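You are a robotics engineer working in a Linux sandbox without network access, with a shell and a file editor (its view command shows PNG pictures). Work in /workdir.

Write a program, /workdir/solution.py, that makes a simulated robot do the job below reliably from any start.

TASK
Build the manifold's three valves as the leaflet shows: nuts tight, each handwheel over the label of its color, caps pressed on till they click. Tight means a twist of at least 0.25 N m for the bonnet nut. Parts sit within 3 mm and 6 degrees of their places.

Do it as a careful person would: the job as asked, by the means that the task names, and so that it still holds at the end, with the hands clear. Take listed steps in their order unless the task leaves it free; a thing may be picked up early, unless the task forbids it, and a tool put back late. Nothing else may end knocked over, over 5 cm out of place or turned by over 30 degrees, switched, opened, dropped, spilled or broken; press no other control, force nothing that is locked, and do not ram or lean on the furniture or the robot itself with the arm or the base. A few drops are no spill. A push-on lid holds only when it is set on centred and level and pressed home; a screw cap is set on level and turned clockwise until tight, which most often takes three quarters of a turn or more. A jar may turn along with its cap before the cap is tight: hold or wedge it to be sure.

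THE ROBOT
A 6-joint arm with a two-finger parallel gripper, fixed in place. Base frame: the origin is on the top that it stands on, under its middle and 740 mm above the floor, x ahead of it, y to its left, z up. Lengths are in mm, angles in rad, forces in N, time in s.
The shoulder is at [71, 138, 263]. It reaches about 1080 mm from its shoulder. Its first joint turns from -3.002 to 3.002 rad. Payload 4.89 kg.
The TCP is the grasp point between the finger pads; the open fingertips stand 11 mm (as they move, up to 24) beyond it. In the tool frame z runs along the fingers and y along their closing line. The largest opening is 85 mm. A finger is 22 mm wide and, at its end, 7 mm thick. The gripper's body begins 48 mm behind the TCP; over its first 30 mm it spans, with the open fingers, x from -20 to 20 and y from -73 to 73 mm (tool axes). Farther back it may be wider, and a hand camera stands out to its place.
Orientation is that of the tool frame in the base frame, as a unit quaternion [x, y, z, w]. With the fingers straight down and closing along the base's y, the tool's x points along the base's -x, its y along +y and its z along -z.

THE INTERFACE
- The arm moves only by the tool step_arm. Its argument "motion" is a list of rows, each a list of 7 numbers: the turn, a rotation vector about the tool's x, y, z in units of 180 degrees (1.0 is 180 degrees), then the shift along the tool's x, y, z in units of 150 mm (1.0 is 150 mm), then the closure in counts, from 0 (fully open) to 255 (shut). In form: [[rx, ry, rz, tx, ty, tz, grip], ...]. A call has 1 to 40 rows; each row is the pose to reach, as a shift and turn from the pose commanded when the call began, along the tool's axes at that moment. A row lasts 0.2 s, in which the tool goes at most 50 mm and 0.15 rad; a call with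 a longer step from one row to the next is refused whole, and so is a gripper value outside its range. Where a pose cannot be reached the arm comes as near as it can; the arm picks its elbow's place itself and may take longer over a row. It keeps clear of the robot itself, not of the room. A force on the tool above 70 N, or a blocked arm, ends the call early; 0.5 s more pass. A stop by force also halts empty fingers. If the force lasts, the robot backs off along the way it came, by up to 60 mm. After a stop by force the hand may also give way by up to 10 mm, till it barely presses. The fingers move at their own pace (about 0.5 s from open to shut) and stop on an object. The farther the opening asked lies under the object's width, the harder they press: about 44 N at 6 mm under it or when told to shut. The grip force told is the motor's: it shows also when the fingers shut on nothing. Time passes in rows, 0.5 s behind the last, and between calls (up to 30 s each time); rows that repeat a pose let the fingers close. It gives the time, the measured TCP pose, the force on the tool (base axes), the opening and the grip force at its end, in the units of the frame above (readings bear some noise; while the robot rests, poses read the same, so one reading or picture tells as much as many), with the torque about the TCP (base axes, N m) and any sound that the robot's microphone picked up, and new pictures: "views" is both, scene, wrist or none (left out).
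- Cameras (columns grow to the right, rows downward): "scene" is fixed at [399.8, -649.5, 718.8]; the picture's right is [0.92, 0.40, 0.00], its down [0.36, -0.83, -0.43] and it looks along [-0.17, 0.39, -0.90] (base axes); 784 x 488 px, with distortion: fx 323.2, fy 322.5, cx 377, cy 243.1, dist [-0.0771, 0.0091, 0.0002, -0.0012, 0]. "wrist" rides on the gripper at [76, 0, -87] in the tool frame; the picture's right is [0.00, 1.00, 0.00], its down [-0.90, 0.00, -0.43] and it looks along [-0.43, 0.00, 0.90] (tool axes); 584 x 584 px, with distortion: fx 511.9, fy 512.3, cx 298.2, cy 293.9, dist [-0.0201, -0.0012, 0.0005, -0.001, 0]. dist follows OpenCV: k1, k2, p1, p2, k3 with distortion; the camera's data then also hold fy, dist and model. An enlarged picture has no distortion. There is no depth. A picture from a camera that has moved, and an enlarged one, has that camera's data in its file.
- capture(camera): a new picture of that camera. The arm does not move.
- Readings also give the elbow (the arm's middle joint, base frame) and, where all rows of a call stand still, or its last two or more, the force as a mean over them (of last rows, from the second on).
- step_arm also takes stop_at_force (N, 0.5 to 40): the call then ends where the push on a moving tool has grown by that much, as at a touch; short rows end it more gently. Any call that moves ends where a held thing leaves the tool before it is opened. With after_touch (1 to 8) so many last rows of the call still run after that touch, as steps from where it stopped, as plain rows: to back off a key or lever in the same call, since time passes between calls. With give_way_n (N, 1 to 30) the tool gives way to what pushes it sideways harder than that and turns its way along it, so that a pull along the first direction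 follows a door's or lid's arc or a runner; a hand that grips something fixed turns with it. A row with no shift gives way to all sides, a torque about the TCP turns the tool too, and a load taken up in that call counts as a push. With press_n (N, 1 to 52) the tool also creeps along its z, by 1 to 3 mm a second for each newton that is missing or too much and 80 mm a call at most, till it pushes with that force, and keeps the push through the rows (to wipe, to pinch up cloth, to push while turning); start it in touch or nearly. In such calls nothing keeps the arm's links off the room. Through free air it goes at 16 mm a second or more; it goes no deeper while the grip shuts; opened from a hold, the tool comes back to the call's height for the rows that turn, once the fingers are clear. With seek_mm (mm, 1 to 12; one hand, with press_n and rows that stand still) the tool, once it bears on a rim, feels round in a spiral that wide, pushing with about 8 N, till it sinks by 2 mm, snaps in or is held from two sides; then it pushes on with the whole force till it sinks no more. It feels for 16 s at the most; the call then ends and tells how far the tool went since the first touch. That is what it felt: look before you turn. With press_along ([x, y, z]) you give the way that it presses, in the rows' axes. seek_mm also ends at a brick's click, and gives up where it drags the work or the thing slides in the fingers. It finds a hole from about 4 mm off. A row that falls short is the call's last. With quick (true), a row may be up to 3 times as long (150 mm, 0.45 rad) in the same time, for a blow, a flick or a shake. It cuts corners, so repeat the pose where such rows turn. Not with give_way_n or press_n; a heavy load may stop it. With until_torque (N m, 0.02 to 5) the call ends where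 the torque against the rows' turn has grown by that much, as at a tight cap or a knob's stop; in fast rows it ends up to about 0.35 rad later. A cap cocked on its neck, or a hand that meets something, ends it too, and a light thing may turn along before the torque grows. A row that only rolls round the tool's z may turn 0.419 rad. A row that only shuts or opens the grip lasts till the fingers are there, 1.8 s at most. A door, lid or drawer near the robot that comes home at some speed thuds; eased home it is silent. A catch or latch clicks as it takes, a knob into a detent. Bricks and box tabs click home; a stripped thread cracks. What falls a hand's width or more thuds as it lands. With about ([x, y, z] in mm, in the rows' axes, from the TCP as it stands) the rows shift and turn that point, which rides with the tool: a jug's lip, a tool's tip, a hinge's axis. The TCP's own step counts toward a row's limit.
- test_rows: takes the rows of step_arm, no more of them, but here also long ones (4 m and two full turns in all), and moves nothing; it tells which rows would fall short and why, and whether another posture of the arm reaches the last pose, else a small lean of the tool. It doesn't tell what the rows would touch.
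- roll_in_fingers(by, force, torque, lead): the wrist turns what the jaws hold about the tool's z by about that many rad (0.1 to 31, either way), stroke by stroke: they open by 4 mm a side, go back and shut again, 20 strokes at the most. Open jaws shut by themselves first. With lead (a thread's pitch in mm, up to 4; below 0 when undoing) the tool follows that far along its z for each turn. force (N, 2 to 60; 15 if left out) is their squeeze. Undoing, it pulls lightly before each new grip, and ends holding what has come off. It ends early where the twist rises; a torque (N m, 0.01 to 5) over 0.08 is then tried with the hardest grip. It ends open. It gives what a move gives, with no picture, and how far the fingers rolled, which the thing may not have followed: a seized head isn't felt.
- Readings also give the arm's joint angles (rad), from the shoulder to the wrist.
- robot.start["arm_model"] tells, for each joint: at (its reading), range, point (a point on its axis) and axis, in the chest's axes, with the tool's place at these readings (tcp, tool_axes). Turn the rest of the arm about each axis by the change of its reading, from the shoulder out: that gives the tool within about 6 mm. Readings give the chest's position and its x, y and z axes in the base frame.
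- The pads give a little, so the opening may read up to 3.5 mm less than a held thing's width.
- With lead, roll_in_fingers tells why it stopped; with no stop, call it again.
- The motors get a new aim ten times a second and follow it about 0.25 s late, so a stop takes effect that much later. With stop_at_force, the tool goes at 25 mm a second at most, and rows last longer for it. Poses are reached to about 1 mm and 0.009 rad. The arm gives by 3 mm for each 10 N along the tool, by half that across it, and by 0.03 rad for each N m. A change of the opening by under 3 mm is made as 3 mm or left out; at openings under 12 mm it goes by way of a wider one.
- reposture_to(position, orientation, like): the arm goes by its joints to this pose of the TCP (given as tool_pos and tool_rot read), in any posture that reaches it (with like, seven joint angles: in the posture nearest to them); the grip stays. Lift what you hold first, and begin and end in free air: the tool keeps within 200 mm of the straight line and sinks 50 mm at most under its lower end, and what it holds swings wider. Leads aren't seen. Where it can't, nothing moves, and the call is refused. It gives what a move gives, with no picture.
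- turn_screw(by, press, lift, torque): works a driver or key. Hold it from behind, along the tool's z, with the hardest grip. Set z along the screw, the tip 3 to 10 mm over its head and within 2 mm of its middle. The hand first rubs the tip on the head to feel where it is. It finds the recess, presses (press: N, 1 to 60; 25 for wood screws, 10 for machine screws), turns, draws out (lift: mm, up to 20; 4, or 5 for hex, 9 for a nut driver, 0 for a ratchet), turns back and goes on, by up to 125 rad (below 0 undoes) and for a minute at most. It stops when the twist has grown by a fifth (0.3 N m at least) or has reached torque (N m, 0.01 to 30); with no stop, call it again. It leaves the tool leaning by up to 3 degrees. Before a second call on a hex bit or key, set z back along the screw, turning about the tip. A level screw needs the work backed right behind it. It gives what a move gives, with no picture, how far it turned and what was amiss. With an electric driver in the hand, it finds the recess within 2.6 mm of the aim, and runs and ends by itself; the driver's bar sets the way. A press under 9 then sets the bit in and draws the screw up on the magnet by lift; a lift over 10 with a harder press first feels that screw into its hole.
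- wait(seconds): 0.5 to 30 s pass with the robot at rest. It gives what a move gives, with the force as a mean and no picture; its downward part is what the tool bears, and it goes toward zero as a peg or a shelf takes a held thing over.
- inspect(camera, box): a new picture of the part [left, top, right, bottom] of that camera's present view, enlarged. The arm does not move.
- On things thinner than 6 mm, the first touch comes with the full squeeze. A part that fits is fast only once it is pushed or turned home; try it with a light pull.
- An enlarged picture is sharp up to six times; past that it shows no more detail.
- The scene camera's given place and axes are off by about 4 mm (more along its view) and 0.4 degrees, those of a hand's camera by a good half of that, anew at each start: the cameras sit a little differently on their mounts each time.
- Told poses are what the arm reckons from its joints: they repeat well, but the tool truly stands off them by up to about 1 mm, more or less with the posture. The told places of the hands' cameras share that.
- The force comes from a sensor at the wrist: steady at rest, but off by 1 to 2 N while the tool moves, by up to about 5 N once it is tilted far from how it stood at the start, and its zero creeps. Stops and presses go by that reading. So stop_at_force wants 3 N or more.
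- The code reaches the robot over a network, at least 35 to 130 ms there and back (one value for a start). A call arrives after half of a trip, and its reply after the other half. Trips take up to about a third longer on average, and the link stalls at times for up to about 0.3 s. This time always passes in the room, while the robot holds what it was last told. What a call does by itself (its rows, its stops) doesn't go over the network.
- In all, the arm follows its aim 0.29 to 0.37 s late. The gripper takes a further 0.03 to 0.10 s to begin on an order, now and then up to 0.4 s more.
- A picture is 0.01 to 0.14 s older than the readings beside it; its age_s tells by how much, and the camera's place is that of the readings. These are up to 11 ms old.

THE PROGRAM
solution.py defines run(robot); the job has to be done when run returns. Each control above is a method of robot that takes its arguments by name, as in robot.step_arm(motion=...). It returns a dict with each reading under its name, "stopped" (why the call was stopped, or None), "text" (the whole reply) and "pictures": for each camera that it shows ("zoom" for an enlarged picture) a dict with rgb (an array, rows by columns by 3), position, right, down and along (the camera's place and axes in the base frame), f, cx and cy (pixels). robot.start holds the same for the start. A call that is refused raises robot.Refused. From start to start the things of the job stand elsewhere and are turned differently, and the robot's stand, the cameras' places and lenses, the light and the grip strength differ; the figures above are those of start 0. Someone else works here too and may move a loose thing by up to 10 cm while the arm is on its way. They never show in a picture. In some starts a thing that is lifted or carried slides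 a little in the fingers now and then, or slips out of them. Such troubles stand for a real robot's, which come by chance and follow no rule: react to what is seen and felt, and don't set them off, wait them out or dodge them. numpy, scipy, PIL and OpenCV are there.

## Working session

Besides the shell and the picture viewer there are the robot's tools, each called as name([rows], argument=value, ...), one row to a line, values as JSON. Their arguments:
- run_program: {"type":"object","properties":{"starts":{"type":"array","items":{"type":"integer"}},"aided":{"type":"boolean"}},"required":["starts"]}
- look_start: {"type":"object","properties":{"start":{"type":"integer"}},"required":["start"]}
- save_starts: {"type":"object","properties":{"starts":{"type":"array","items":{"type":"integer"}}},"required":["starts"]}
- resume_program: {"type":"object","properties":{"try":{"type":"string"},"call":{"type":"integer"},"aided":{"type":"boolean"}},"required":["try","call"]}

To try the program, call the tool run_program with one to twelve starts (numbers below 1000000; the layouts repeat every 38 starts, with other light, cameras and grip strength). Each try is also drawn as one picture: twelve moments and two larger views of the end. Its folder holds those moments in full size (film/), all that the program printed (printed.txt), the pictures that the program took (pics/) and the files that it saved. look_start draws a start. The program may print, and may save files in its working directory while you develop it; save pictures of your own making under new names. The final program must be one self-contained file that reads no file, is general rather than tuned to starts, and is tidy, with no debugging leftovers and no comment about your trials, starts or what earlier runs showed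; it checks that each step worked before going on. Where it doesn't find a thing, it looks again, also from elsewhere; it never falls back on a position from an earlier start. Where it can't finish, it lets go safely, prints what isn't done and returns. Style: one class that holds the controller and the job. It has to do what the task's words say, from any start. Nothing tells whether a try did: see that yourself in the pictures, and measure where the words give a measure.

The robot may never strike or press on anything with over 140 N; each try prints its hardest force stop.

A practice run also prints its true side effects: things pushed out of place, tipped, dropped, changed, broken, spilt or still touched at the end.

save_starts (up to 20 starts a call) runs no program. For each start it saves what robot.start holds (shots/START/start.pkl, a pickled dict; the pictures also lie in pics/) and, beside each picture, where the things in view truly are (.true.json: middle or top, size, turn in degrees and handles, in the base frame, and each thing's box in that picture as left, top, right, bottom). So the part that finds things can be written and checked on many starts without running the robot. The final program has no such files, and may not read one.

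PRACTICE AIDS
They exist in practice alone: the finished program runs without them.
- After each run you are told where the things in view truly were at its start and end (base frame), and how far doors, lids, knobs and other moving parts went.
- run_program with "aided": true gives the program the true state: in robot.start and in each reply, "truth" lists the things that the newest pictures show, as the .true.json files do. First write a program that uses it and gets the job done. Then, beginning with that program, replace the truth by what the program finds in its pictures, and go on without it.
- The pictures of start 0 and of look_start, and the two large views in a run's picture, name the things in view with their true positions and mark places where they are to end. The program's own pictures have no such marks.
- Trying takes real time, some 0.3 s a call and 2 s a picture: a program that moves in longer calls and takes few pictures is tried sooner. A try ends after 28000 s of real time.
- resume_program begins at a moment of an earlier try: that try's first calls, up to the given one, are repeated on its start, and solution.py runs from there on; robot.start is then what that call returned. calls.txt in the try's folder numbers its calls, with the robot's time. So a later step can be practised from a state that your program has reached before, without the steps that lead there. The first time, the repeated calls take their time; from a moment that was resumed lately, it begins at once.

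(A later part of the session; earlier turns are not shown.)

```bash
cd /workdir && wc -l src/*.py && cat src/a_head.py src/b_arm.py
```

```text
  118 src/a_head.py
  336 src/b_arm.py
  168 src/c_cam.py
  114 src/d_fit.py
   23 src/dev.py
   36 src/dev_aided.py
  191 src/e_parts.py
  322 src/f_job.py
    7 src/r_aided.py
    5 src/r_collect.py
   30 src/r_flip.py
   24 src/r_probe.py
    8 src/r_x.py
 1382 total
"""Builds the manifold's three valves in the leaflet's order.

Lengths are in mm, angles in rad, forces in N. A pose is a 4 x 4 matrix in the base frame.
"""
from itertools import islice, permutations, product
from types import SimpleNamespace as Record

import cv2
import numpy as np
from scipy.ndimage import minimum_filter1d
from scipy.optimize import least_squares
from scipy.spatial.transform import Rotation

UP = np.array([0.0, 0.0, 1.0])
COLOURS = ("red", "green", "blue")

# The manifold, in its own frame: origin on the bench under the middle neck, x along the pipe.
PITCH = 95.0
NECK_TOP = 84.0
NECK_RINGS = (11.4, 13.8)
LABEL_Y, LABEL_Z = -44.0, 14.0

# The parts, in the leaflet's order. Heights on a part count from its foot.
#   profile, soft   its section as (radius, height) corners, and which of them show no sharp rim
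#   lobes           how far its six lobes stand out
#   rests           the tilts, in degrees, at which it lies still
#   tips            let go at up to this tilt, it settles upright
#   width, band     what the pads close on, and between which heights
#   hold            the fingertips stay over this height on it
#   entry, on, seat height of its foot where it first meets the valve, where it stays by itself, and at home
#   push            the most that it is pushed with while in the fingers
#   span            the opening for touching its top
SHAPES = {
    "cartridge": Record(
        profile=[(0, 0), (9, 0), (9.9, 1), (10, 4), (10, 6.3), (9.8, 18), (13, 18), (13, 22), (8, 22), (8, 39.1),
                 (7.1, 40), (4.5, 40), (4.5, 56), (3, 56), (3, 63.2), (2.1, 64), (0, 64)],
        soft=(1, 9, 12, 13), lobes=0.0, rests=(0, 86, 104), tips=0.06, width=16.0, band=(22, 40), hold=23.0,
        entry=84.0, on=76.0, seat=66.0, push=40, span=0.0),
    "nut": Record(
        profile=[(16, 0), (19, 0), (19.3, 0.5), (19.3, 15.5), (18.7, 16), (8.85, 16), (8.75, 12), (16, 12)],
        soft=(2, 3, 7), lobes=0.0, rests=(0, 90, 180), tips=0.5, width=39.0, band=(0, 16), hold=2.5,
        entry=130.0, on=85.0, seat=76.0, push=10, span=22.0),
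    "cover": Record(
        profile=[(21.8, 0), (24.1, 0), (24.2, 19.6), (22.9, 21.2), (8.85, 22.3), (8.6, 19.2), (21.8, 19)],
        soft=(2, 6), lobes=0.0, rests=(0, 90, 180), tips=0.5, width=48.0, band=(0, 19), hold=2.5,
        entry=130.0, on=79.0, seat=74.0, push=10, span=22.0),
    "wheel": Record(
        profile=[(5.5, 0), (22.6, 0), (25.3, 1.6), (25.1, 13.4), (20.6, 15.8), (4.8, 15.6), (4.8, 1.1)],
        soft=(), lobes=2.0, rests=(0, 90, 180), tips=0.5, width=52.5, band=(0, 16), hold=2.5,
        entry=130.0, on=116.0, seat=106.0, push=14, span=22.0),
    "cap": Record(
        profile=[(4.05, 0), (9, 0), (9, 13), (6.5, 15.6), (0, 16), (0, 8), (3.2, 8), (3.2, 0.8)],
        soft=(3,), lobes=0.0, rests=(0, 90, 180), tips=0.25, width=18.0, band=(0, 13), hold=3.5,
        entry=130.0, on=126.0, seat=122.0, push=14, span=0.0),
}
for _shape in SHAPES.values():
    _shape.profile = np.array(_shape.profile, float)
    _shape.radius, _shape.height = _shape.profile.max(0) + (_shape.lobes, 0)
NUT_TORQUE = 0.45
LEANS = np.radians(np.arange(-48, 67, 6))  # the hand's lean over the bench; below 0 the camera is underneath
RETREATS = [(75, 0), (40, 40), (0, 65), (40, 0), (20, 22), (0, 35), (50, -10)]

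# How far the fingertips stand beyond the TCP, by opening.
TIP_REACH = ([0, 16, 32, 42, 52, 65, 85], [24.0, 23.9, 23.1, 22.0, 20.4, 17.4, 10.6])
METRIC = np.array([500.0, 1.0, 1.0, 260.0, 260.0, 100.0])  # mm moved per unit of each number of a posture
MAST = np.array([-81.0, -178.0])


class ValveBuilder:
    """The controller and the job."""

    def __init__(self, robot):
        self.robot = robot
        self.reading = robot.start
        self.opening = 85.0
        self.measure_arm(robot.start["arm_model"], robot.start["chest position"])
        self.mount = np.linalg.inv(self.pose) @ self.told_place(robot.start["pictures"]["wrist"])
        self.camera = self.mount
        self.wood = {}
        self.frame = None
        self.valves = []
        self.parts = []
        self.furniture = []
        self.held = None
        self.heard = ""
        self.random = np.random.default_rng(0)

    # ------------------------------------------------------------------ geometry

    @staticmethod
    def make_pose(position, axes=np.eye(3)):
        pose = np.zeros(np.broadcast_shapes(np.shape(position)[:-1], np.shape(axes)[:-2]) + (4, 4))
        pose[..., :3, :3], pose[..., :3, 3], pose[..., 3, 3] = axes, position, 1.0
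        return pose

    @staticmethod
    def turn(axis, angle):
        return Rotation.from_euler(axis, angle).as_matrix()

    @staticmethod
    def apply(pose, points):
        return np.asarray(points, float) @ pose[:3, :3].T + pose[:3, 3]

    @staticmethod
    def shifted(pose, shift):
        pose = pose.copy()
        pose[..., :3, 3] += shift
        return pose

    def tool_axes(self, yaw, lean=0.0):
        """Fingers down with the camera toward yaw; a positive lean points them to the camera's side."""
        return self.turn("z", yaw) @ np.diag([1.0, -1.0, -1.0]) @ self.turn("y", lean)

    def on_manifold(self, x, y, z=0.0):
        return self.apply(self.frame, np.stack(np.broadcast_arrays(x, y, z), -1))

    def in_manifold_frame(self, points):
        return self.apply(np.linalg.inv(self.frame), points)

    # ------------------------------------------------------------------ arm model

    def measure_arm(self, model, chest):
        base, _, _, elbow, wrist1, wrist2, wrist3 = np.array(model["point"]) + chest
        across, roll_axis = np.array(model["axis"][1]), np.array(model["axis"][6])
        wrist3 = wrist3 + roll_axis * ((wrist2 - wrist3) @ roll_axis)
        self.base = base
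        self.upper_arm = np.linalg.norm(np.cross(elbow - base, across))
        self.forearm = np.linalg.norm(np.cross(wrist1 - elbow, across))
        self.side_offset = (wrist2 - base) @ across
        self.wrist_link = np.linalg.norm(wrist3 - wrist2)
        self.hand_length = np.linalg.norm(np.array(model["tcp"]) + chest - wrist3)
        self.longest = self.upper_arm + self.forearm - 8.0

    @staticmethod
    def arm_plane(azimuth):
        cos, sin, zero = np.cos(azimuth), np.sin(azimuth), np.zeros_like(azimuth)
        return np.stack([cos, sin, zero], -1), np.stack([-sin, cos, zero], -1)

    def posture(self, pose, flipped=None):
        """Pose to [azimuth, wrist radius, wrist height, pitch, side lean, roll], the wrist flipped or not.

        Straight lines in these numbers stay within reach and within the joints' ranges.
        """
        flipped = self.flipped if flipped is None else flipped
        x, z = pose[..., :3, 0], pose[..., :3, 2]
        wrist = pose[..., :3, 3] - self.hand_length * z - self.base
        radius = np.maximum(np.hypot(wrist[..., 0], wrist[..., 1]), self.side_offset)
        azimuth = np.arctan2(wrist[..., 1], wrist[..., 0]) - np.arcsin(self.side_offset / radius)
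        out, across = self.arm_plane(azimuth)
        pitch = np.arctan2((z * out).sum(-1), -z[..., 2]) - np.pi * flipped
        link = np.cos(pitch)[..., None] * out + np.sin(pitch)[..., None] * UP
        wrist = wrist - self.wrist_link * link
        roll = np.arctan2(-(np.cross(link, x) * z).sum(-1), -(link * x).sum(-1))
        lean = np.arcsin(np.clip((z * across).sum(-1), -1, 1))
        return np.stack([azimuth, (wrist * out).sum(-1), wrist[..., 2], pitch,
                         np.where(flipped, np.pi - lean, lean), roll], -1)

    def links(self, posture):
        """The tool's pose and the arm's joint points for postures."""
        _, radius, height, pitch, lean, roll = np.moveaxis(posture[..., None], -2, 0)
        out, across = self.arm_plane(posture[..., 0])
        link = np.cos(pitch) * out + np.sin(pitch) * UP
        z = np.cos(lean) * (np.sin(pitch) * out - np.cos(pitch) * UP) + np.sin(lean) * across
        x = -np.cos(roll) * link - np.sin(roll) * np.cross(z, link)
        wrist1 = self.base + radius * out + height * UP
        wrist2 = wrist1 + self.side_offset * across
        tcp = wrist2 + self.wrist_link * link + self.hand_length * z
        span = np.maximum(np.hypot(radius, height), 1.0)
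        rise = np.arctan2(height, radius) + np.arccos(np.clip(
            (self.upper_arm ** 2 + span ** 2 - self.forearm ** 2) / (2 * self.upper_arm * span), -1, 1))
        elbow = self.base + self.upper_arm * (np.cos(rise) * out + np.sin(rise) * UP)
        pose = self.make_pose(tcp, np.stack([x, np.cross(z, x), z], -1))
        droop = np.arctan2((elbow - wrist1)[..., 2], ((wrist1 - elbow) * out).sum(-1))
        return Record(pose=pose, elbow=elbow, wrist1=wrist1, wrist2=wrist2, link=link, across=across,
                      bend=np.pi / 2 + droop + pitch[..., 0])

    def in_reach(self, posture, arm):
        azimuth, radius, height, _, lean, roll = np.moveaxis(posture, -1, 0)
        span = np.hypot(radius, height)
        return ((span < self.longest) & (span > 135) & (radius > 40) & (np.abs(azimuth) < 2.9)
                & (arm.bend > -1.08) & (arm.bend < 4.68) & (np.abs(roll) < 2.97)
                & (np.abs(np.pi / 2 - lean) < 2.85) & ((np.abs(np.pi / 2 - lean) > 0.3) | (height > 100)))

    @staticmethod
    def tip_reach(opening):
        return float(np.interp(opening, *TIP_REACH))

    def hand_spheres(self, opening, ignore=()):
        """The hand as spheres [x, y, z, radius] in the tool frame; the first twelve are the fingertips."""
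        tip, half = self.tip_reach(opening), opening / 2
        sides = (-1, 1)
        spheres = [(x, s * (half + 3.5), tip - z, 4.5) for s in sides for x in (-7, 0, 7) for z in (4.5, 12)]
        spheres += [(x, s * (half + 8), tip - z, 8) for s in sides for x in (-4, 4) for z in (24, 36)]
        spheres += [(x, s * (half + 17), tip - 52, 15) for s in sides for x in (-6, 6)]
        spheres += [(0, s * (opening / 8 + 44), -66, 21) for s in sides]
        spheres += [(0, 0, -z, 42) for z in (92, 120, 150, 180, 210, 242, 265)]
        spheres += [(85, 0, -102, 28), (52, 0, -125, 16)]
        if self.held is not None and not any(self.held is other for other in ignore):
            shape = SHAPES[self.held.kind]
            rim = self.circle(shape.radius - 8, 4.0, 8)
            spheres += [(*point, 8) for point in self.apply(self.held.in_hand, rim)]
        return np.array(spheres, float)

    @staticmethod
    def circle(radius, height, count):
        angle = np.linspace(0, 2 * np.pi, count, endpoint=False)
        return np.stack([radius * np.cos(angle), radius * np.sin(angle), np.full(count, height)], -1)

    def block(self, centre, half, rounding=0.0, axes=np.eye(3)):
        """An obstacle: a box whose upright edges are grown by a rounding."""
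        return Record(pose=self.make_pose(centre, axes), half=np.array(half, float), rounding=rounding)

    def column(self, foot, radius, height):
        return self.block([foot[0], foot[1], height / 2], [0, 0, height / 2], radius)

    @staticmethod
    def distance(points, block):
        local = np.abs((points - block.pose[:3, 3]) @ block.pose[:3, :3]) - block.half
        flat = np.linalg.norm(np.maximum(local[..., :2], 0), axis=-1)
        flat += np.minimum(local[..., :2].max(-1), 0) - block.rounding
        both = np.stack([flat, local[..., 2]], -1)
        return np.linalg.norm(np.maximum(both, 0), axis=-1) + np.minimum(both.max(-1), 0)

    def obstacles(self, ignore=()):
        blocks = [self.block([10, -42, 88], [138, 170, 14]), self.column([0, 0], 100, 80),
                  self.column(self.base, 72, 335), self.column(MAST, 26, 1000), self.column(MAST, 42, 115)] + self.furniture
        for valve in self.valves:
            if not any(valve is other for other in ignore):
                blocks += [self.column(valve.neck, radius, top) for radius, top in valve.outline]
        for part in self.parts:
            if part is not self.held and not any(part is other for other in ignore):
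                blocks += self.outline(part)
        return blocks

    def outline(self, part):
        shape = SHAPES[part.kind]
        return [self.block(self.middle(part), [0, 0, shape.height / 2], shape.radius, part.pose[:3, :3])]

    def gap_to_mast(self, arm):
        """Seen from above: how far the arm's links stay from the mast on the robot's plate."""
        forward = (arm.wrist1 - arm.elbow) / self.forearm
        limbs = [(self.base + 138 * arm.across, arm.elbow + 138 * arm.across, 56),
                 (arm.elbow + 35 * arm.across, arm.elbow + 160 * arm.across, 101),
                 (arm.elbow, arm.elbow + 100 * forward, 78), (arm.elbow, arm.wrist1, 56),
                 (arm.wrist1 - 60 * forward, arm.wrist1, 87)]
        gaps = []
        for a, b, radius in limbs:
            limb, mast = (b - a)[..., :2], MAST - a[..., :2]
            part = np.clip((limb * mast).sum(-1) / ((limb * limb).sum(-1) + 1e-9), 0, 1)
            gaps.append(np.linalg.norm(mast - part[..., None] * limb, axis=-1) - radius)
        return np.min(gaps, 0)

    def clearance(self, postures, opening, ignore=()):
        """For each posture the least gap, up to 40 mm, between the arm and anything known."""
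        flat = postures.reshape(-1, 6)
        arm, hand = self.links(flat), self.hand_spheres(opening, ignore)
        hand_points = hand[:, :3] @ np.swapaxes(arm.pose[:, :3, :3], 1, 2) + arm.pose[:, None, :3, 3]
        arm_points = [arm.wrist1 + (arm.elbow - arm.wrist1) * part for part in (0.0, 0.15, 0.3, 0.5)]
        arm_points += [arm.wrist1 + offset * arm.across for offset in (-25, 45, 90)]
        arm_points += [arm.wrist2 + offset * arm.link for offset in (-45, -15, 15, 45)]
        points = np.concatenate([hand_points, np.stack(arm_points, 1)], 1)
        radii = np.r_[hand[:, 3], np.full(len(arm_points), 45.0)]
        lowest = points[..., 2] - radii
        gap = np.minimum(lowest[:, radii > 10].min(1), 40.0)
        gap = np.where(self.in_reach(flat, arm), np.minimum(gap, 2 * self.gap_to_mast(arm) + 2), -1000.0)
        for part in (0.0, 0.12, 0.25, 0.4, 0.6):
            centre = self.base + (arm.elbow - self.base) * part + 140 * arm.across
            gaps = np.linalg.norm(points - centre[:, None], axis=-1) - radii - (68 if part == 0 else 52)
            gap = np.minimum(gap, gaps.min(1))
        for block in self.obstacles(ignore):
            extent = np.abs(block.pose[:3, :3]) @ (block.half + [block.rounding, block.rounding, 0]) + 40
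            live = np.flatnonzero(gap > -25)
            near = (np.abs(points[live] - block.pose[:3, 3]) < extent + radii[:, None]).all(-1)
            which, sphere = np.nonzero(near)
            np.minimum.at(gap, live[which], self.distance(points[live[which], sphere], block) - radii[sphere])
        return gap.reshape(postures.shape[:-1])

    # ------------------------------------------------------------------ motion

    @property
    def pose(self):
        return self.make_pose(self.reading["tool_pos"], Rotation.from_quat(self.reading["tool_rot"]).as_matrix())

    @property
    def flipped(self):
        return self.reading["joint angles"][5] < 0

    def rows(self, poses):
        local = np.linalg.inv(self.pose) @ np.array(poses)
        turns = Rotation.from_matrix(local[:, :3, :3]).as_rotvec() / np.pi
        for before, turn in zip(turns, turns[1:]):
            if np.linalg.norm(turn - before) > 1.0:
                turn -= 2 * turn / np.linalg.norm(turn)
        closure = np.full((len(local), 1), np.clip(255 * (1 - self.opening / 85), 0, 255))
        return np.hstack([turns, local[:, :3, 3] / 150, closure]).tolist()

    def send(self, poses, **options):
        """Moves through the poses; says whether the move ran to its end."""
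        self.reading = self.robot.step_arm(motion=self.rows(poses), **options)
        self.heard += "".join(line for line in self.reading["text"].splitlines() if line.startswith("heard"))
        return not self.reading["stopped"] and "out of reach" not in self.reading["text"]

    def line(self, goal, step=44.0, rest=0, **options):
        start = self.pose
        turn = Rotation.from_matrix(start[:3, :3].T @ goal[:3, :3]).as_rotvec()
        shift = goal[:3, 3] - start[:3, 3]
        count = int(np.ceil(max(min(np.linalg.norm(shift) / step, 36), np.linalg.norm(turn) / 0.13, 1)))
        part = np.arange(1, count + 1)[:, None] / count
        poses = self.make_pose(start[:3, 3] + part * shift,
                               start[:3, :3] @ Rotation.from_rotvec(part * turn).as_matrix())
        return self.send(list(poses) + [goal] * rest, **options)

    def nudge(self, shift, **options):
        return self.line(self.shifted(self.pose, shift), **options)

    def jaws(self, opening, rest=0):
        self.opening = float(np.clip(opening, 0, 85))
        self.line(self.pose, rest=rest)

    def sample(self, corners, spacing):
        """Postures along straight legs, so close that no step is longer than that part of a row."""
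        path = []
        for a, b in zip(corners, corners[1:]):
            poses = self.links(np.linspace(a, b, 21)).pose
            moves = np.linalg.inv(poses[:-1]) @ poses[1:]
            shift = max(np.linalg.norm(moves[:, :3, 3], axis=1).max(), np.abs((b - a) * METRIC).max() / 20) / 44
            turn = Rotation.from_matrix(moves[:, :3, :3]).magnitude().max() / 0.13
            count = int(np.ceil(20 * max(shift, turn) / spacing - 0.01))
            path += list(np.linspace(a, b, count + 1)[1:])
        return np.array(path or [corners[-1]])

    def room_check(self, ends, margin):
        """A test of postures on a way between two ends: clear by the margin, and over the loose parts."""
        end_gaps, end_tcps = self.clearance(ends, self.opening), self.links(ends).pose[:, :3, 3]
        hand = self.hand_spheres(self.opening)
        tallest = max([self.top_of(part) for part in self.parts if part is not self.held] + [25.0])
        cruise = tallest + 10 + (hand[:, 2] + hand[:, 3]).max()

        def check(postures):
            away = np.linalg.norm((postures[..., None, :] - ends) * METRIC, axis=-1)
            need = np.minimum(margin, (np.clip(end_gaps, -20, None) - 2 + 0.05 * away).min(-1))
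            tcp = self.links(postures).pose[..., None, :3, 3]
            aside = np.linalg.norm((tcp - end_tcps)[..., :2], axis=-1)
            floor = np.minimum(cruise, (end_tcps[:, 2] - 8 + 0.3 * aside).min(-1))
            return (self.clearance(postures, self.opening) > need) & (tcp[..., 0, 2] > floor)

        return check

    def raised(self, posture, height, pull_in):
        posture = posture.copy()
        posture[2] += max(0.0, height - self.links(posture).pose[2, 3])
        posture[1] = min(max(posture[1] - pull_in, min(posture[1], 330.0), 220.0 * (height > 0)),
                         np.sqrt(max((self.longest - 1) ** 2 - posture[2] ** 2, 0.0)))
        return posture

    def routes(self, a, b):
        """Yields free ways between two postures: up, across and down if that will do, else by a search."""
        ends = np.array([a, b])
        check = self.room_check(ends, 25)
        for height, pull_in in product((0, 130, 190, 250, 330, 400), (0, 120)):
            corners = [a, self.raised(a, height, pull_in), self.raised(b, height, pull_in), b]
            if check(self.sample(corners, 0.3)).all():
                yield corners
        for margin in (16, 6):
            check = self.room_check(ends, margin)
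            corners = self.search(ends, check)
            if corners:
                yield self.straightened(corners, check)

    def search(self, ends, check):
        """Grows a tree of free postures from each end until the two meet."""
        trees = [Record(nodes=end[None], parents=[None]) for end in ends]
        spread = np.array([0.5, 250, 250, 0.8, 0.8, 0.7])
        for turn in range(160):
            tree, other = trees[turn % 2], trees[1 - turn % 2]
            aims = self.random.integers(len(other.nodes), size=10)
            near = tree.nodes[self.random.integers(len(tree.nodes), size=25)]
            targets = np.vstack([other.nodes[aims], near + self.random.normal(size=near.shape) * 90 / METRIC,
                                 self.random.uniform(ends.min(0) - spread, ends.max(0) + spread, (15, 6))])
            distances = np.linalg.norm((targets[:, None] - tree.nodes) * METRIC, axis=-1)
            origins, lengths = distances.argmin(1), distances.min(1) + 1e-6
            part = np.minimum(np.arange(1, 13) * 11 / lengths[:, None], 1.0)[..., None]
            tried = tree.nodes[origins, None] * (1 - part) + targets[:, None] * part
            steps = check(tried).cumprod(1).sum(1)
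            for index, aim in enumerate(aims):
                if steps[index] and part[index, steps[index] - 1] == 1.0:
                    way = self.branch(tree, origins[index])[::-1] + self.branch(other, aim)
                    return way[::-1] if turn % 2 else way
            grown = np.flatnonzero(steps)
            tree.nodes = np.vstack([tree.nodes, tried[grown, steps[grown] - 1]])
            tree.parents += list(origins[grown])
        return None

    @staticmethod
    def branch(tree, index):
        way = []
        while index is not None:
            way.append(tree.nodes[index])
            index = tree.parents[index]
        return way

    def straightened(self, corners, check):
        way, index = [corners[0]], 0
        while index < len(corners) - 1:
            index = next((ahead for ahead in range(len(corners) - 1, index + 1, -1)
                          if check(self.sample([corners[index], corners[ahead]], 0.2)).all()), index + 1)
            way.append(corners[index])
        return way

    @staticmethod
    def depth(kind, upright):
        """How far a part reaches below its foot when its axis has this upward component."""
        radius, height = SHAPES[kind].profile.T
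        upright = np.asarray(upright)[..., None]
        return (radius * np.sqrt(np.clip(1 - upright ** 2, 0, 1)) - height * upright).max(-1)

    def top_of(self, part):
        return part.pose[2, 3] + self.depth(part.kind, -part.pose[2, 2])

    @staticmethod
    def middle(part):
        return part.pose[:3, 3] + part.pose[:3, 2] * SHAPES[part.kind].height / 2

    def would_reach(self, corners, then):
        for spacing in (2.0, 3.0, 4.5, 7.0):
            poses = list(self.links(self.sample(corners, spacing)).pose) + list(then)
            if len(poses) <= 40:
                try:
                    return "would fall short" not in self.robot.test_rows(motion=self.rows(poses))
                except self.robot.Refused:
                    return False
        return False

    def follow(self, corners, **options):
        """Moves along the way, slowly and guarded where room is short; says whether it got to the end."""
        path = self.sample(corners, 0.2)
        gaps = minimum_filter1d(self.clearance(path, self.opening), 11)
        ticks = np.cumsum(np.ceil(4 / np.clip(gaps / 32, 0.2, 1)).astype(int))
        keep = np.diff(ticks // 20, prepend=0) > 0
        keep[-1] = True
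        poses, gaps = list(self.links(path[keep]).pose), gaps[keep]
        for first in range(0, len(poses), 18):
            chunk, guard = poses[first:first + 18], {"stop_at_force": 14} if gaps[first:first + 18].min() < 10 else {}
            if first + 18 >= len(poses):
                return self.send(chunk + chunk[-1:], **guard, **options)
            if not self.send(chunk, **guard):
                return False

    def travel(self, goal, then=(), **options):
        """Goes to a posture from which the poses in `then` can be reached; says whether it did."""
        for corners in islice(self.routes(self.posture(self.pose), goal), 3):
            if self.would_reach(corners, then):
                return self.follow(corners, **options)
        return False
```

```bash
cd /workdir && cat src/c_cam.py src/d_fit.py
```

```text
    # ------------------------------------------------------------------ pictures

    def told_place(self, picture):
        axes = np.stack([picture[name] for name in ("right", "down", "along")], -1)
        return self.make_pose(picture["position"], Rotation.from_matrix(axes).as_matrix())

    def shot(self, picture, camera="wrist"):
        """A picture with its camera model. The wrist camera is placed from the tool, as calibrated."""
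        lens = np.array([[picture["f"], 0, picture["cx"]], [0, picture.get("fy", picture["f"]), picture["cy"]],
                         [0, 0, 1.0]])
        shot = Record(camera=camera, pose=self.told_place(picture), lens=lens, rgb=picture["rgb"].astype(np.float32),
                      dist=np.array(picture.get("dist", np.zeros(5)), float), tones=None, edges={},
                      opening=self.reading["width"])
        if camera == "wrist":
            shot.tool = self.make_pose(self.reading["tool_pos"], shot.pose[:3, :3] @ self.mount[:3, :3].T)
            shot.pose = shot.tool @ self.camera
        return shot

    def view(self):
        """The wrist camera's picture from where the arm stands."""
        picture = self.reading.get("pictures", {}).get("wrist")
        if picture is None:
            picture = self.robot.capture(camera="wrist")["pictures"]["wrist"]
        return self.shot(picture)

    def close_up(self, point, radius):
        """An enlarged wrist picture of a ball round that point."""
        model = self.shot(self.robot.start["pictures"]["wrist"])
        model.pose = self.pose @ self.camera
        size = model.rgb.shape[0]
        half = np.clip(radius * model.lens[0, 0] / np.linalg.norm(point - model.pose[:3, 3]), 49, size / 2)
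        u, v = np.clip(self.project(model, point), half, size - half)
        box = [int(u - half), int(v - half), int(u + half), int(v + half)]
        return self.shot(self.robot.inspect(camera="wrist", box=box)["pictures"]["zoom"])

    @staticmethod
    def project(shot, points):
        local = (np.asarray(points, float) - shot.pose[:3, 3]) @ shot.pose[:3, :3]
        x, y = np.moveaxis(local[..., :2] / np.maximum(local[..., 2:], 1.0), -1, 0)
        k1, k2, p1, p2, k3 = shot.dist
        r2 = np.minimum(x * x + y * y, 3.0)
        gain = 1 + r2 * (k1 + r2 * (k2 + r2 * k3))
        x, y = x * gain + 2 * p1 * x * y + p2 * (r2 + 2 * x * x), y * gain + p1 * (r2 + 2 * y * y) + 2 * p2 * x * y
        return np.stack([x, y], -1) * np.diag(shot.lens)[:2] + shot.lens[:2, 2]

    @staticmethod
    def at_height(shot, pixels, height):
        flat = cv2.undistortPoints(np.asarray(pixels, float).reshape(-1, 1, 2), shot.lens, shot.dist)[:, 0]
        rays = np.c_[flat, np.ones(len(flat))] @ shot.pose[:3, :3].T
        return shot.pose[:3, 3] + rays * (height - shot.pose[2, 3]) / np.minimum(rays[:, 2:], -0.05)

    def lookup(self, shot, image, points):
        """The image's values where the points show; NaN outside the picture."""
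        pixels = self.project(shot, points).astype(np.float32)
        flat = pixels.reshape(-1, 2)
        grid = np.resize(flat, (len(flat) // 1000 + 1, 1000, 2))
        values = cv2.remap(image, grid, None, cv2.INTER_LINEAR, borderValue=(np.nan,) * 4)
        return values.reshape(-1, *image.shape[2:])[:len(flat)].reshape(pixels.shape[:-1] + image.shape[2:])

    def tones(self, shot):
        """Per-pixel likeness (0 to 1) to the materials on the bench, judged against the bench's wood."""
        if shot.tones is None:
            level = np.log(cv2.GaussianBlur(shot.rgb, (0, 0), 0.8) + 5.0)
            warm, cool = level[..., 0] - level[..., 1], level[..., 2] - level[..., 1]
            woody = (warm > 0.03) & (warm < 0.55) & (cool < -0.1) & (cool > -0.75) & (level[..., 1] > 3.2)
            if woody.mean() > 0.25 or shot.camera not in self.wood:
                self.wood[shot.camera] = [np.median(channel[woody]) for channel in (warm, cool, level[..., 1])]
            warm, cool, light = [a - b for a, b in zip((warm, cool, level[..., 1]), self.wood[shot.camera])]
            ramp = self.ramp
            shot.tones = {
                "red": ramp(warm, 0.3, 0.5) * ramp(cool, -0.1, 0.1),
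                "green": ramp(-warm, 0.5, 0.7) * ramp(-cool, -0.55, -0.35),
                "blue": ramp(cool, 0.6, 0.8) * ramp(-warm, 0.45, 0.6),
                "brass": ramp(-cool, 0.15, 0.35) * ramp(warm, -0.25, -0.15),
                "grey": ramp(cool - warm, 0.2, 0.4) * ramp(-warm, -0.05, 0.05) * ramp(warm, -0.6, -0.45)
                * ramp(-cool, -0.85, -0.7),
            }
            shot.warm, shot.cool, shot.light = warm, cool, light
        return shot.tones

    @staticmethod
    def ramp(values, low, high):
        return np.clip((values - low) / (high - low), 0, 1).astype(np.float32)

    # ------------------------------------------------------------------ finding the manifold

    def label_blobs(self, shot):
        blobs = []
        for colour in COLOURS:
            mask = cv2.morphologyEx((self.tones(shot)[colour] > 0.5).astype(np.uint8), cv2.MORPH_CLOSE, np.ones((3, 3)))
            for contour in cv2.findContours(mask, cv2.RETR_EXTERNAL, cv2.CHAIN_APPROX_SIMPLE)[0]:
                if len(contour) >= 4:
                    points = self.at_height(shot, contour[:, 0], LABEL_Z)[:, :2]
                    centre, size, _ = cv2.minAreaRect(points.astype(np.float32))
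                    if 22 < max(size) < 100 and 5 < min(size) < 42:
                        blobs.append(np.array(centre))
        return blobs

    def match_manifold(self, shot):
        """The best row of three labels with a brass pipe behind it: (score, frame, colours)."""
        tones = self.tones(shot)
        patch = np.array(list(product(np.linspace(-32, 32, 9), (-9, 9), [LABEL_Z]))) + [0, LABEL_Y, 0]
        labels = np.array([patch + [x, 0, 0] for x in (-PITCH, 0, PITCH)])
        pipe = np.array(list(product(np.linspace(-130, 130, 27), (-6, 0, 6), [45])))
        best = (0.0, None, None)
        for a, b in permutations(self.label_blobs(shot), 2):
            length = np.linalg.norm(b - a)
            for first, second in ((-1, 1), (-1, 0), (0, 1)):
                if abs(length - (second - first) * PITCH) > 22:
                    continue
                frame = self.make_pose([0, 0, 0], self.turn("z", np.arctan2(*(b - a)[::-1])))
                frame[:2, 3] = (a + b) / 2 - self.apply(frame, [(first + second) * PITCH / 2, LABEL_Y, 0])[:2]
                seen = {colour: np.nan_to_num(self.lookup(shot, tones[colour], self.apply(frame, labels))).mean(1)
                        for colour in COLOURS}
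                brass = np.nan_to_num(self.lookup(shot, tones["brass"], self.apply(frame, pipe))).mean()
                for order in permutations(COLOURS):
                    score = np.mean([seen[colour][i] for i, colour in enumerate(order)]) * min(1.0, brass / 0.6)
                    if score > best[0]:
                        best = (score, frame, order)
        return best

    def look_at(self, point, distance=500.0):
        """Takes a wrist picture that has the point near its middle; None if the arm can't get there."""
        yaw, lean, away = np.array(list(product(np.radians(np.arange(0, 360, 15)), np.radians([-12, 0, 12, 25, 45, 62]),
                                                (distance, 0.85 * distance)))).T
        axes = self.tool_axes(yaw, lean)
        sight = axes @ self.camera[:3, 2]
        camera = point - sight * away[:, None]
        postures = self.posture(self.make_pose(camera - axes @ self.camera[:3, 3], axes), False)
        gaps = self.clearance(postures, self.opening)
        line = point - sight[:, None] * away[:, None, None] * np.linspace(0.25, 1, 12)[:, None]
        hidden = np.min([self.distance(line, block).min(1) for block in self.obstacles(self.parts + self.valves)], 0)
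        cost = (2 * (40 - gaps) + np.clip(40 - hidden, 0, None) + 120 * (1 + sight[:, 2]) + 0.1 * (distance - away)
                + 0.03 * np.linalg.norm((postures - self.posture(self.pose)) * METRIC, axis=1))
        for index in [index for index in np.argsort(cost) if gaps[index] > 15][:3]:
            if self.travel(postures[index], views="wrist"):
                return self.view()
        return None

    def find_manifold(self):
        score, frame, _ = self.match_manifold(self.shot(self.robot.start["pictures"]["scene"], "scene"))
        hints = [frame[:3, 3]] if score > 0.25 else []
        facing = self.posture(self.pose)[0]
        sweep = sorted(np.radians(np.arange(-90, 91, 36)), key=lambda azimuth: abs(azimuth - facing))
        hints += [self.base + self.apply(self.make_pose([0, 0, 0], self.turn("z", a)), [480, 0, 0]) for a in sweep]
        for hint in hints:
            for _ in range(2):
                shot = self.look_at(hint)
                if shot is None:
                    break
                score, frame, colours = self.match_manifold(shot)
                if score > 0.7:
                    self.set_manifold(frame, colours)
                    return shot
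                if score < 0.25:
                    break
                hint = frame[:3, 3]
        raise RuntimeError("the manifold was not found")

    def set_manifold(self, frame, colours):
        self.frame = frame
        self.valves = [Record(colour=colour, neck=self.on_manifold(x, 0, NECK_TOP), outline=[(19, NECK_TOP)], done=[])
                       for x, colour in zip((-PITCH, 0, PITCH), colours)]
        axes = frame[:3, :3]
        self.furniture = [self.block(self.on_manifold(0, 0, 7), [160, 62, 7], 0, axes),
                          self.block(self.on_manifold(5, 0, 32), [168, 22, 32], 0, axes),
                          self.block(self.on_manifold(0, 22, 28), [PITCH + 8, 22, 28], 0, axes)]

    # ------------------------------------------------------------------ fitting outlines to pictures

    @staticmethod
    def edges(shot, blur):
        """The picture's edges as a field of doubled angles; faint and strong edges count nearly alike."""
        if blur in shot.edges:
            return shot.edges[blur]
        level = np.log(cv2.GaussianBlur(shot.rgb, (0, 0), blur) + 10)
        dx, dy = (cv2.Sobel(level, cv2.CV_32F, *order) * blur / 8 for order in ((1, 0), (0, 1)))
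        xx, yy, xy = ((a * b).sum(2) for a, b in ((dx, dx), (dy, dy), (dx, dy)))
        strength = np.sqrt(xx + yy) + 1e-6
        peak = cv2.dilate(strength, np.ones((2 * int(1.3 * blur + 0.5) + 1,) * 2))
        shot.edges[blur] = np.stack([xx - yy, 2 * xy], -1) / (strength * (peak + 0.03))[..., None]
        return shot.edges[blur]

    def matcher(self, shot, lines, pose, blur):
        """A function that scores (up to 1) how well lines, [point, tangent] each, show at poses near this one."""
        points = self.apply(pose, lines[:, 0])
        tangent = self.project(shot, points + lines[:, 1] @ pose[:3, :3].T) - self.project(shot, points)
        angle = 2 * np.arctan2(tangent[:, 1], tangent[:, 0])
        wanted = -np.stack([np.cos(angle), np.sin(angle)], -1)
        scale = shot.lens[0, 0] / np.linalg.norm(pose[:3, 3] - shot.pose[:3, 3])
        field = self.edges(shot, 0.9 * 1.4 ** max(0, round(np.log(blur * scale / 0.9) / np.log(1.4))))

        def score(poses):
            placed = lines[:, 0] @ np.swapaxes(poses[:, :3, :3], 1, 2) + poses[:, None, :3, 3]
            return np.nan_to_num(self.lookup(shot, field, placed) * wanted).sum(-1).mean(-1)

        return score

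    @staticmethod
    def grid(spans, counts):
        return np.array(list(product(*[np.linspace(-span, span, count) for span, count in zip(spans, counts)])))

    def climb(self, score, start, steps, rounds=5):
        """The nearby top of a function that scores many parameter sets at once: (parameters, score)."""
        best, pattern = np.array(start, float), self.grid(steps, [5 if len(steps) < 4 else 3] * len(steps))
        for shrink in 0.6 ** np.arange(rounds):
            scores = score(best + shrink * pattern)
            best = best + shrink * pattern[scores.argmax()]
        return best, scores.max()

    def ring_lines(self, radius, height, count):
        points = self.circle(radius, height, count)
        return np.stack([points, np.cross(UP, points) / radius], 1)

    # ------------------------------------------------------------------ necks and camera calibration

    def find_neck(self, shot, guess):
        """The middle of a neck's top ring as this one picture shows it, or None."""
        lines = np.vstack([self.ring_lines(radius, 0.0, 60) for radius in NECK_RINGS])
        score = self.matcher(shot, lines, self.make_pose(guess), 0.4)
        tried = guess + self.grid((11, 11, 0), (56, 56, 1))
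        start = tried[score(self.make_pose(tried)).argmax()]
        score = self.matcher(shot, lines, self.make_pose(start), 0.2)
        sight = (start - shot.pose[:3, 3]) / np.linalg.norm(start - shot.pose[:3, 3])
        axes = np.array([shot.pose[:3, 0], shot.pose[:3, 1], sight])
        shift, quality = self.climb(lambda shifts: score(self.make_pose(start + shifts @ axes)), [0, 0, 0], (0.5, 0.5, 4), 7)
        return start + shift @ axes if quality > 0.4 else None

    def measure_necks(self):
        """Rolls the hand over each neck; the necks' seeming motion tells how the camera really sits."""
        sightings = []
        plan = [(1, 200, -1.55), (1, 200, 1.55), (1, 120, 1.55), (1, 120, -1.55),
                (0, 120, -1.55), (0, 120, 1.55), (2, 120, 1.55), (2, 120, -1.55)]
        self.opening = 85.0
        for index, height, roll in plan:
            neck = self.valves[index].neck
            for posture in self.upright_postures([*neck[:2], height], roll):
                if self.travel(posture):
                    self.line(self.links(posture).pose, rest=1)
                    shot = self.close_up(neck, 27)
                    seen = self.find_neck(shot, neck)
                    if seen is not None:
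                        sightings.append((index, shot.tool, self.apply(np.linalg.inv(shot.pose), seen)))
                    break
        self.calibrate(sightings)

    def upright_postures(self, position, roll):
        """Free postures with the fingers straight down at that point, nearest to that roll first."""
        poses = self.make_pose(position, self.tool_axes(np.radians(np.arange(0, 360, 20))))
        postures = self.posture(np.concatenate([poses, poses]), np.repeat([False, True], len(poses)))
        flipped, gaps = postures[:, 4] > np.pi / 2, self.clearance(postures, self.opening)
        turned = np.abs(np.angle(np.exp(1j * (postures[:, 5] + np.pi * flipped - roll))))
        return [postures[index] for index in np.argsort(turned + 0.8 * flipped) if gaps[index] > 8][:2]

    def calibrate(self, sightings):
        """Finds the camera's place on the hand and the necks' places that agree with all sightings."""
        if len(sightings) < 5 or len({index for index, _, _ in sightings}) < 3:
            raise RuntimeError("the valves' necks could not be measured")
        guesses = np.array([valve.neck for valve in self.valves])

        def unpack(numbers):
            camera = self.mount @ self.make_pose(numbers[:3], Rotation.from_rotvec(numbers[3:6] / 300).as_matrix())
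            return camera, guesses + np.c_[numbers[7:].reshape(3, 2), np.full(3, numbers[6])]

        def misfit(numbers):
            camera, necks = unpack(numbers)
            errors = [numbers[:7] / [2, 2, 3, 1.2, 1.2, 1.2, 0.7]]
            for index, tool, seen in sightings:
                local = self.apply(np.linalg.inv(tool @ camera), necks[index])
                errors.append((local[:2] * seen[2] / local[2] - seen[:2]) / 0.15)
                errors.append([(local[2] - seen[2]) / (0.005 * seen[2])])
            return np.concatenate(errors)

        result = least_squares(misfit, np.zeros(13), loss="soft_l1", f_scale=2.0)
        self.note("calibration", result.x, result.fun[7:])
        self.camera, necks = unpack(result.x)
        along = necks[2] - necks[0]
        frame = self.make_pose([*necks[1, :2], 0.0], self.turn("z", np.arctan2(along[1], along[0])))
        self.frame = frame
        for valve, neck in zip(self.valves, necks):
            valve.neck = neck
```

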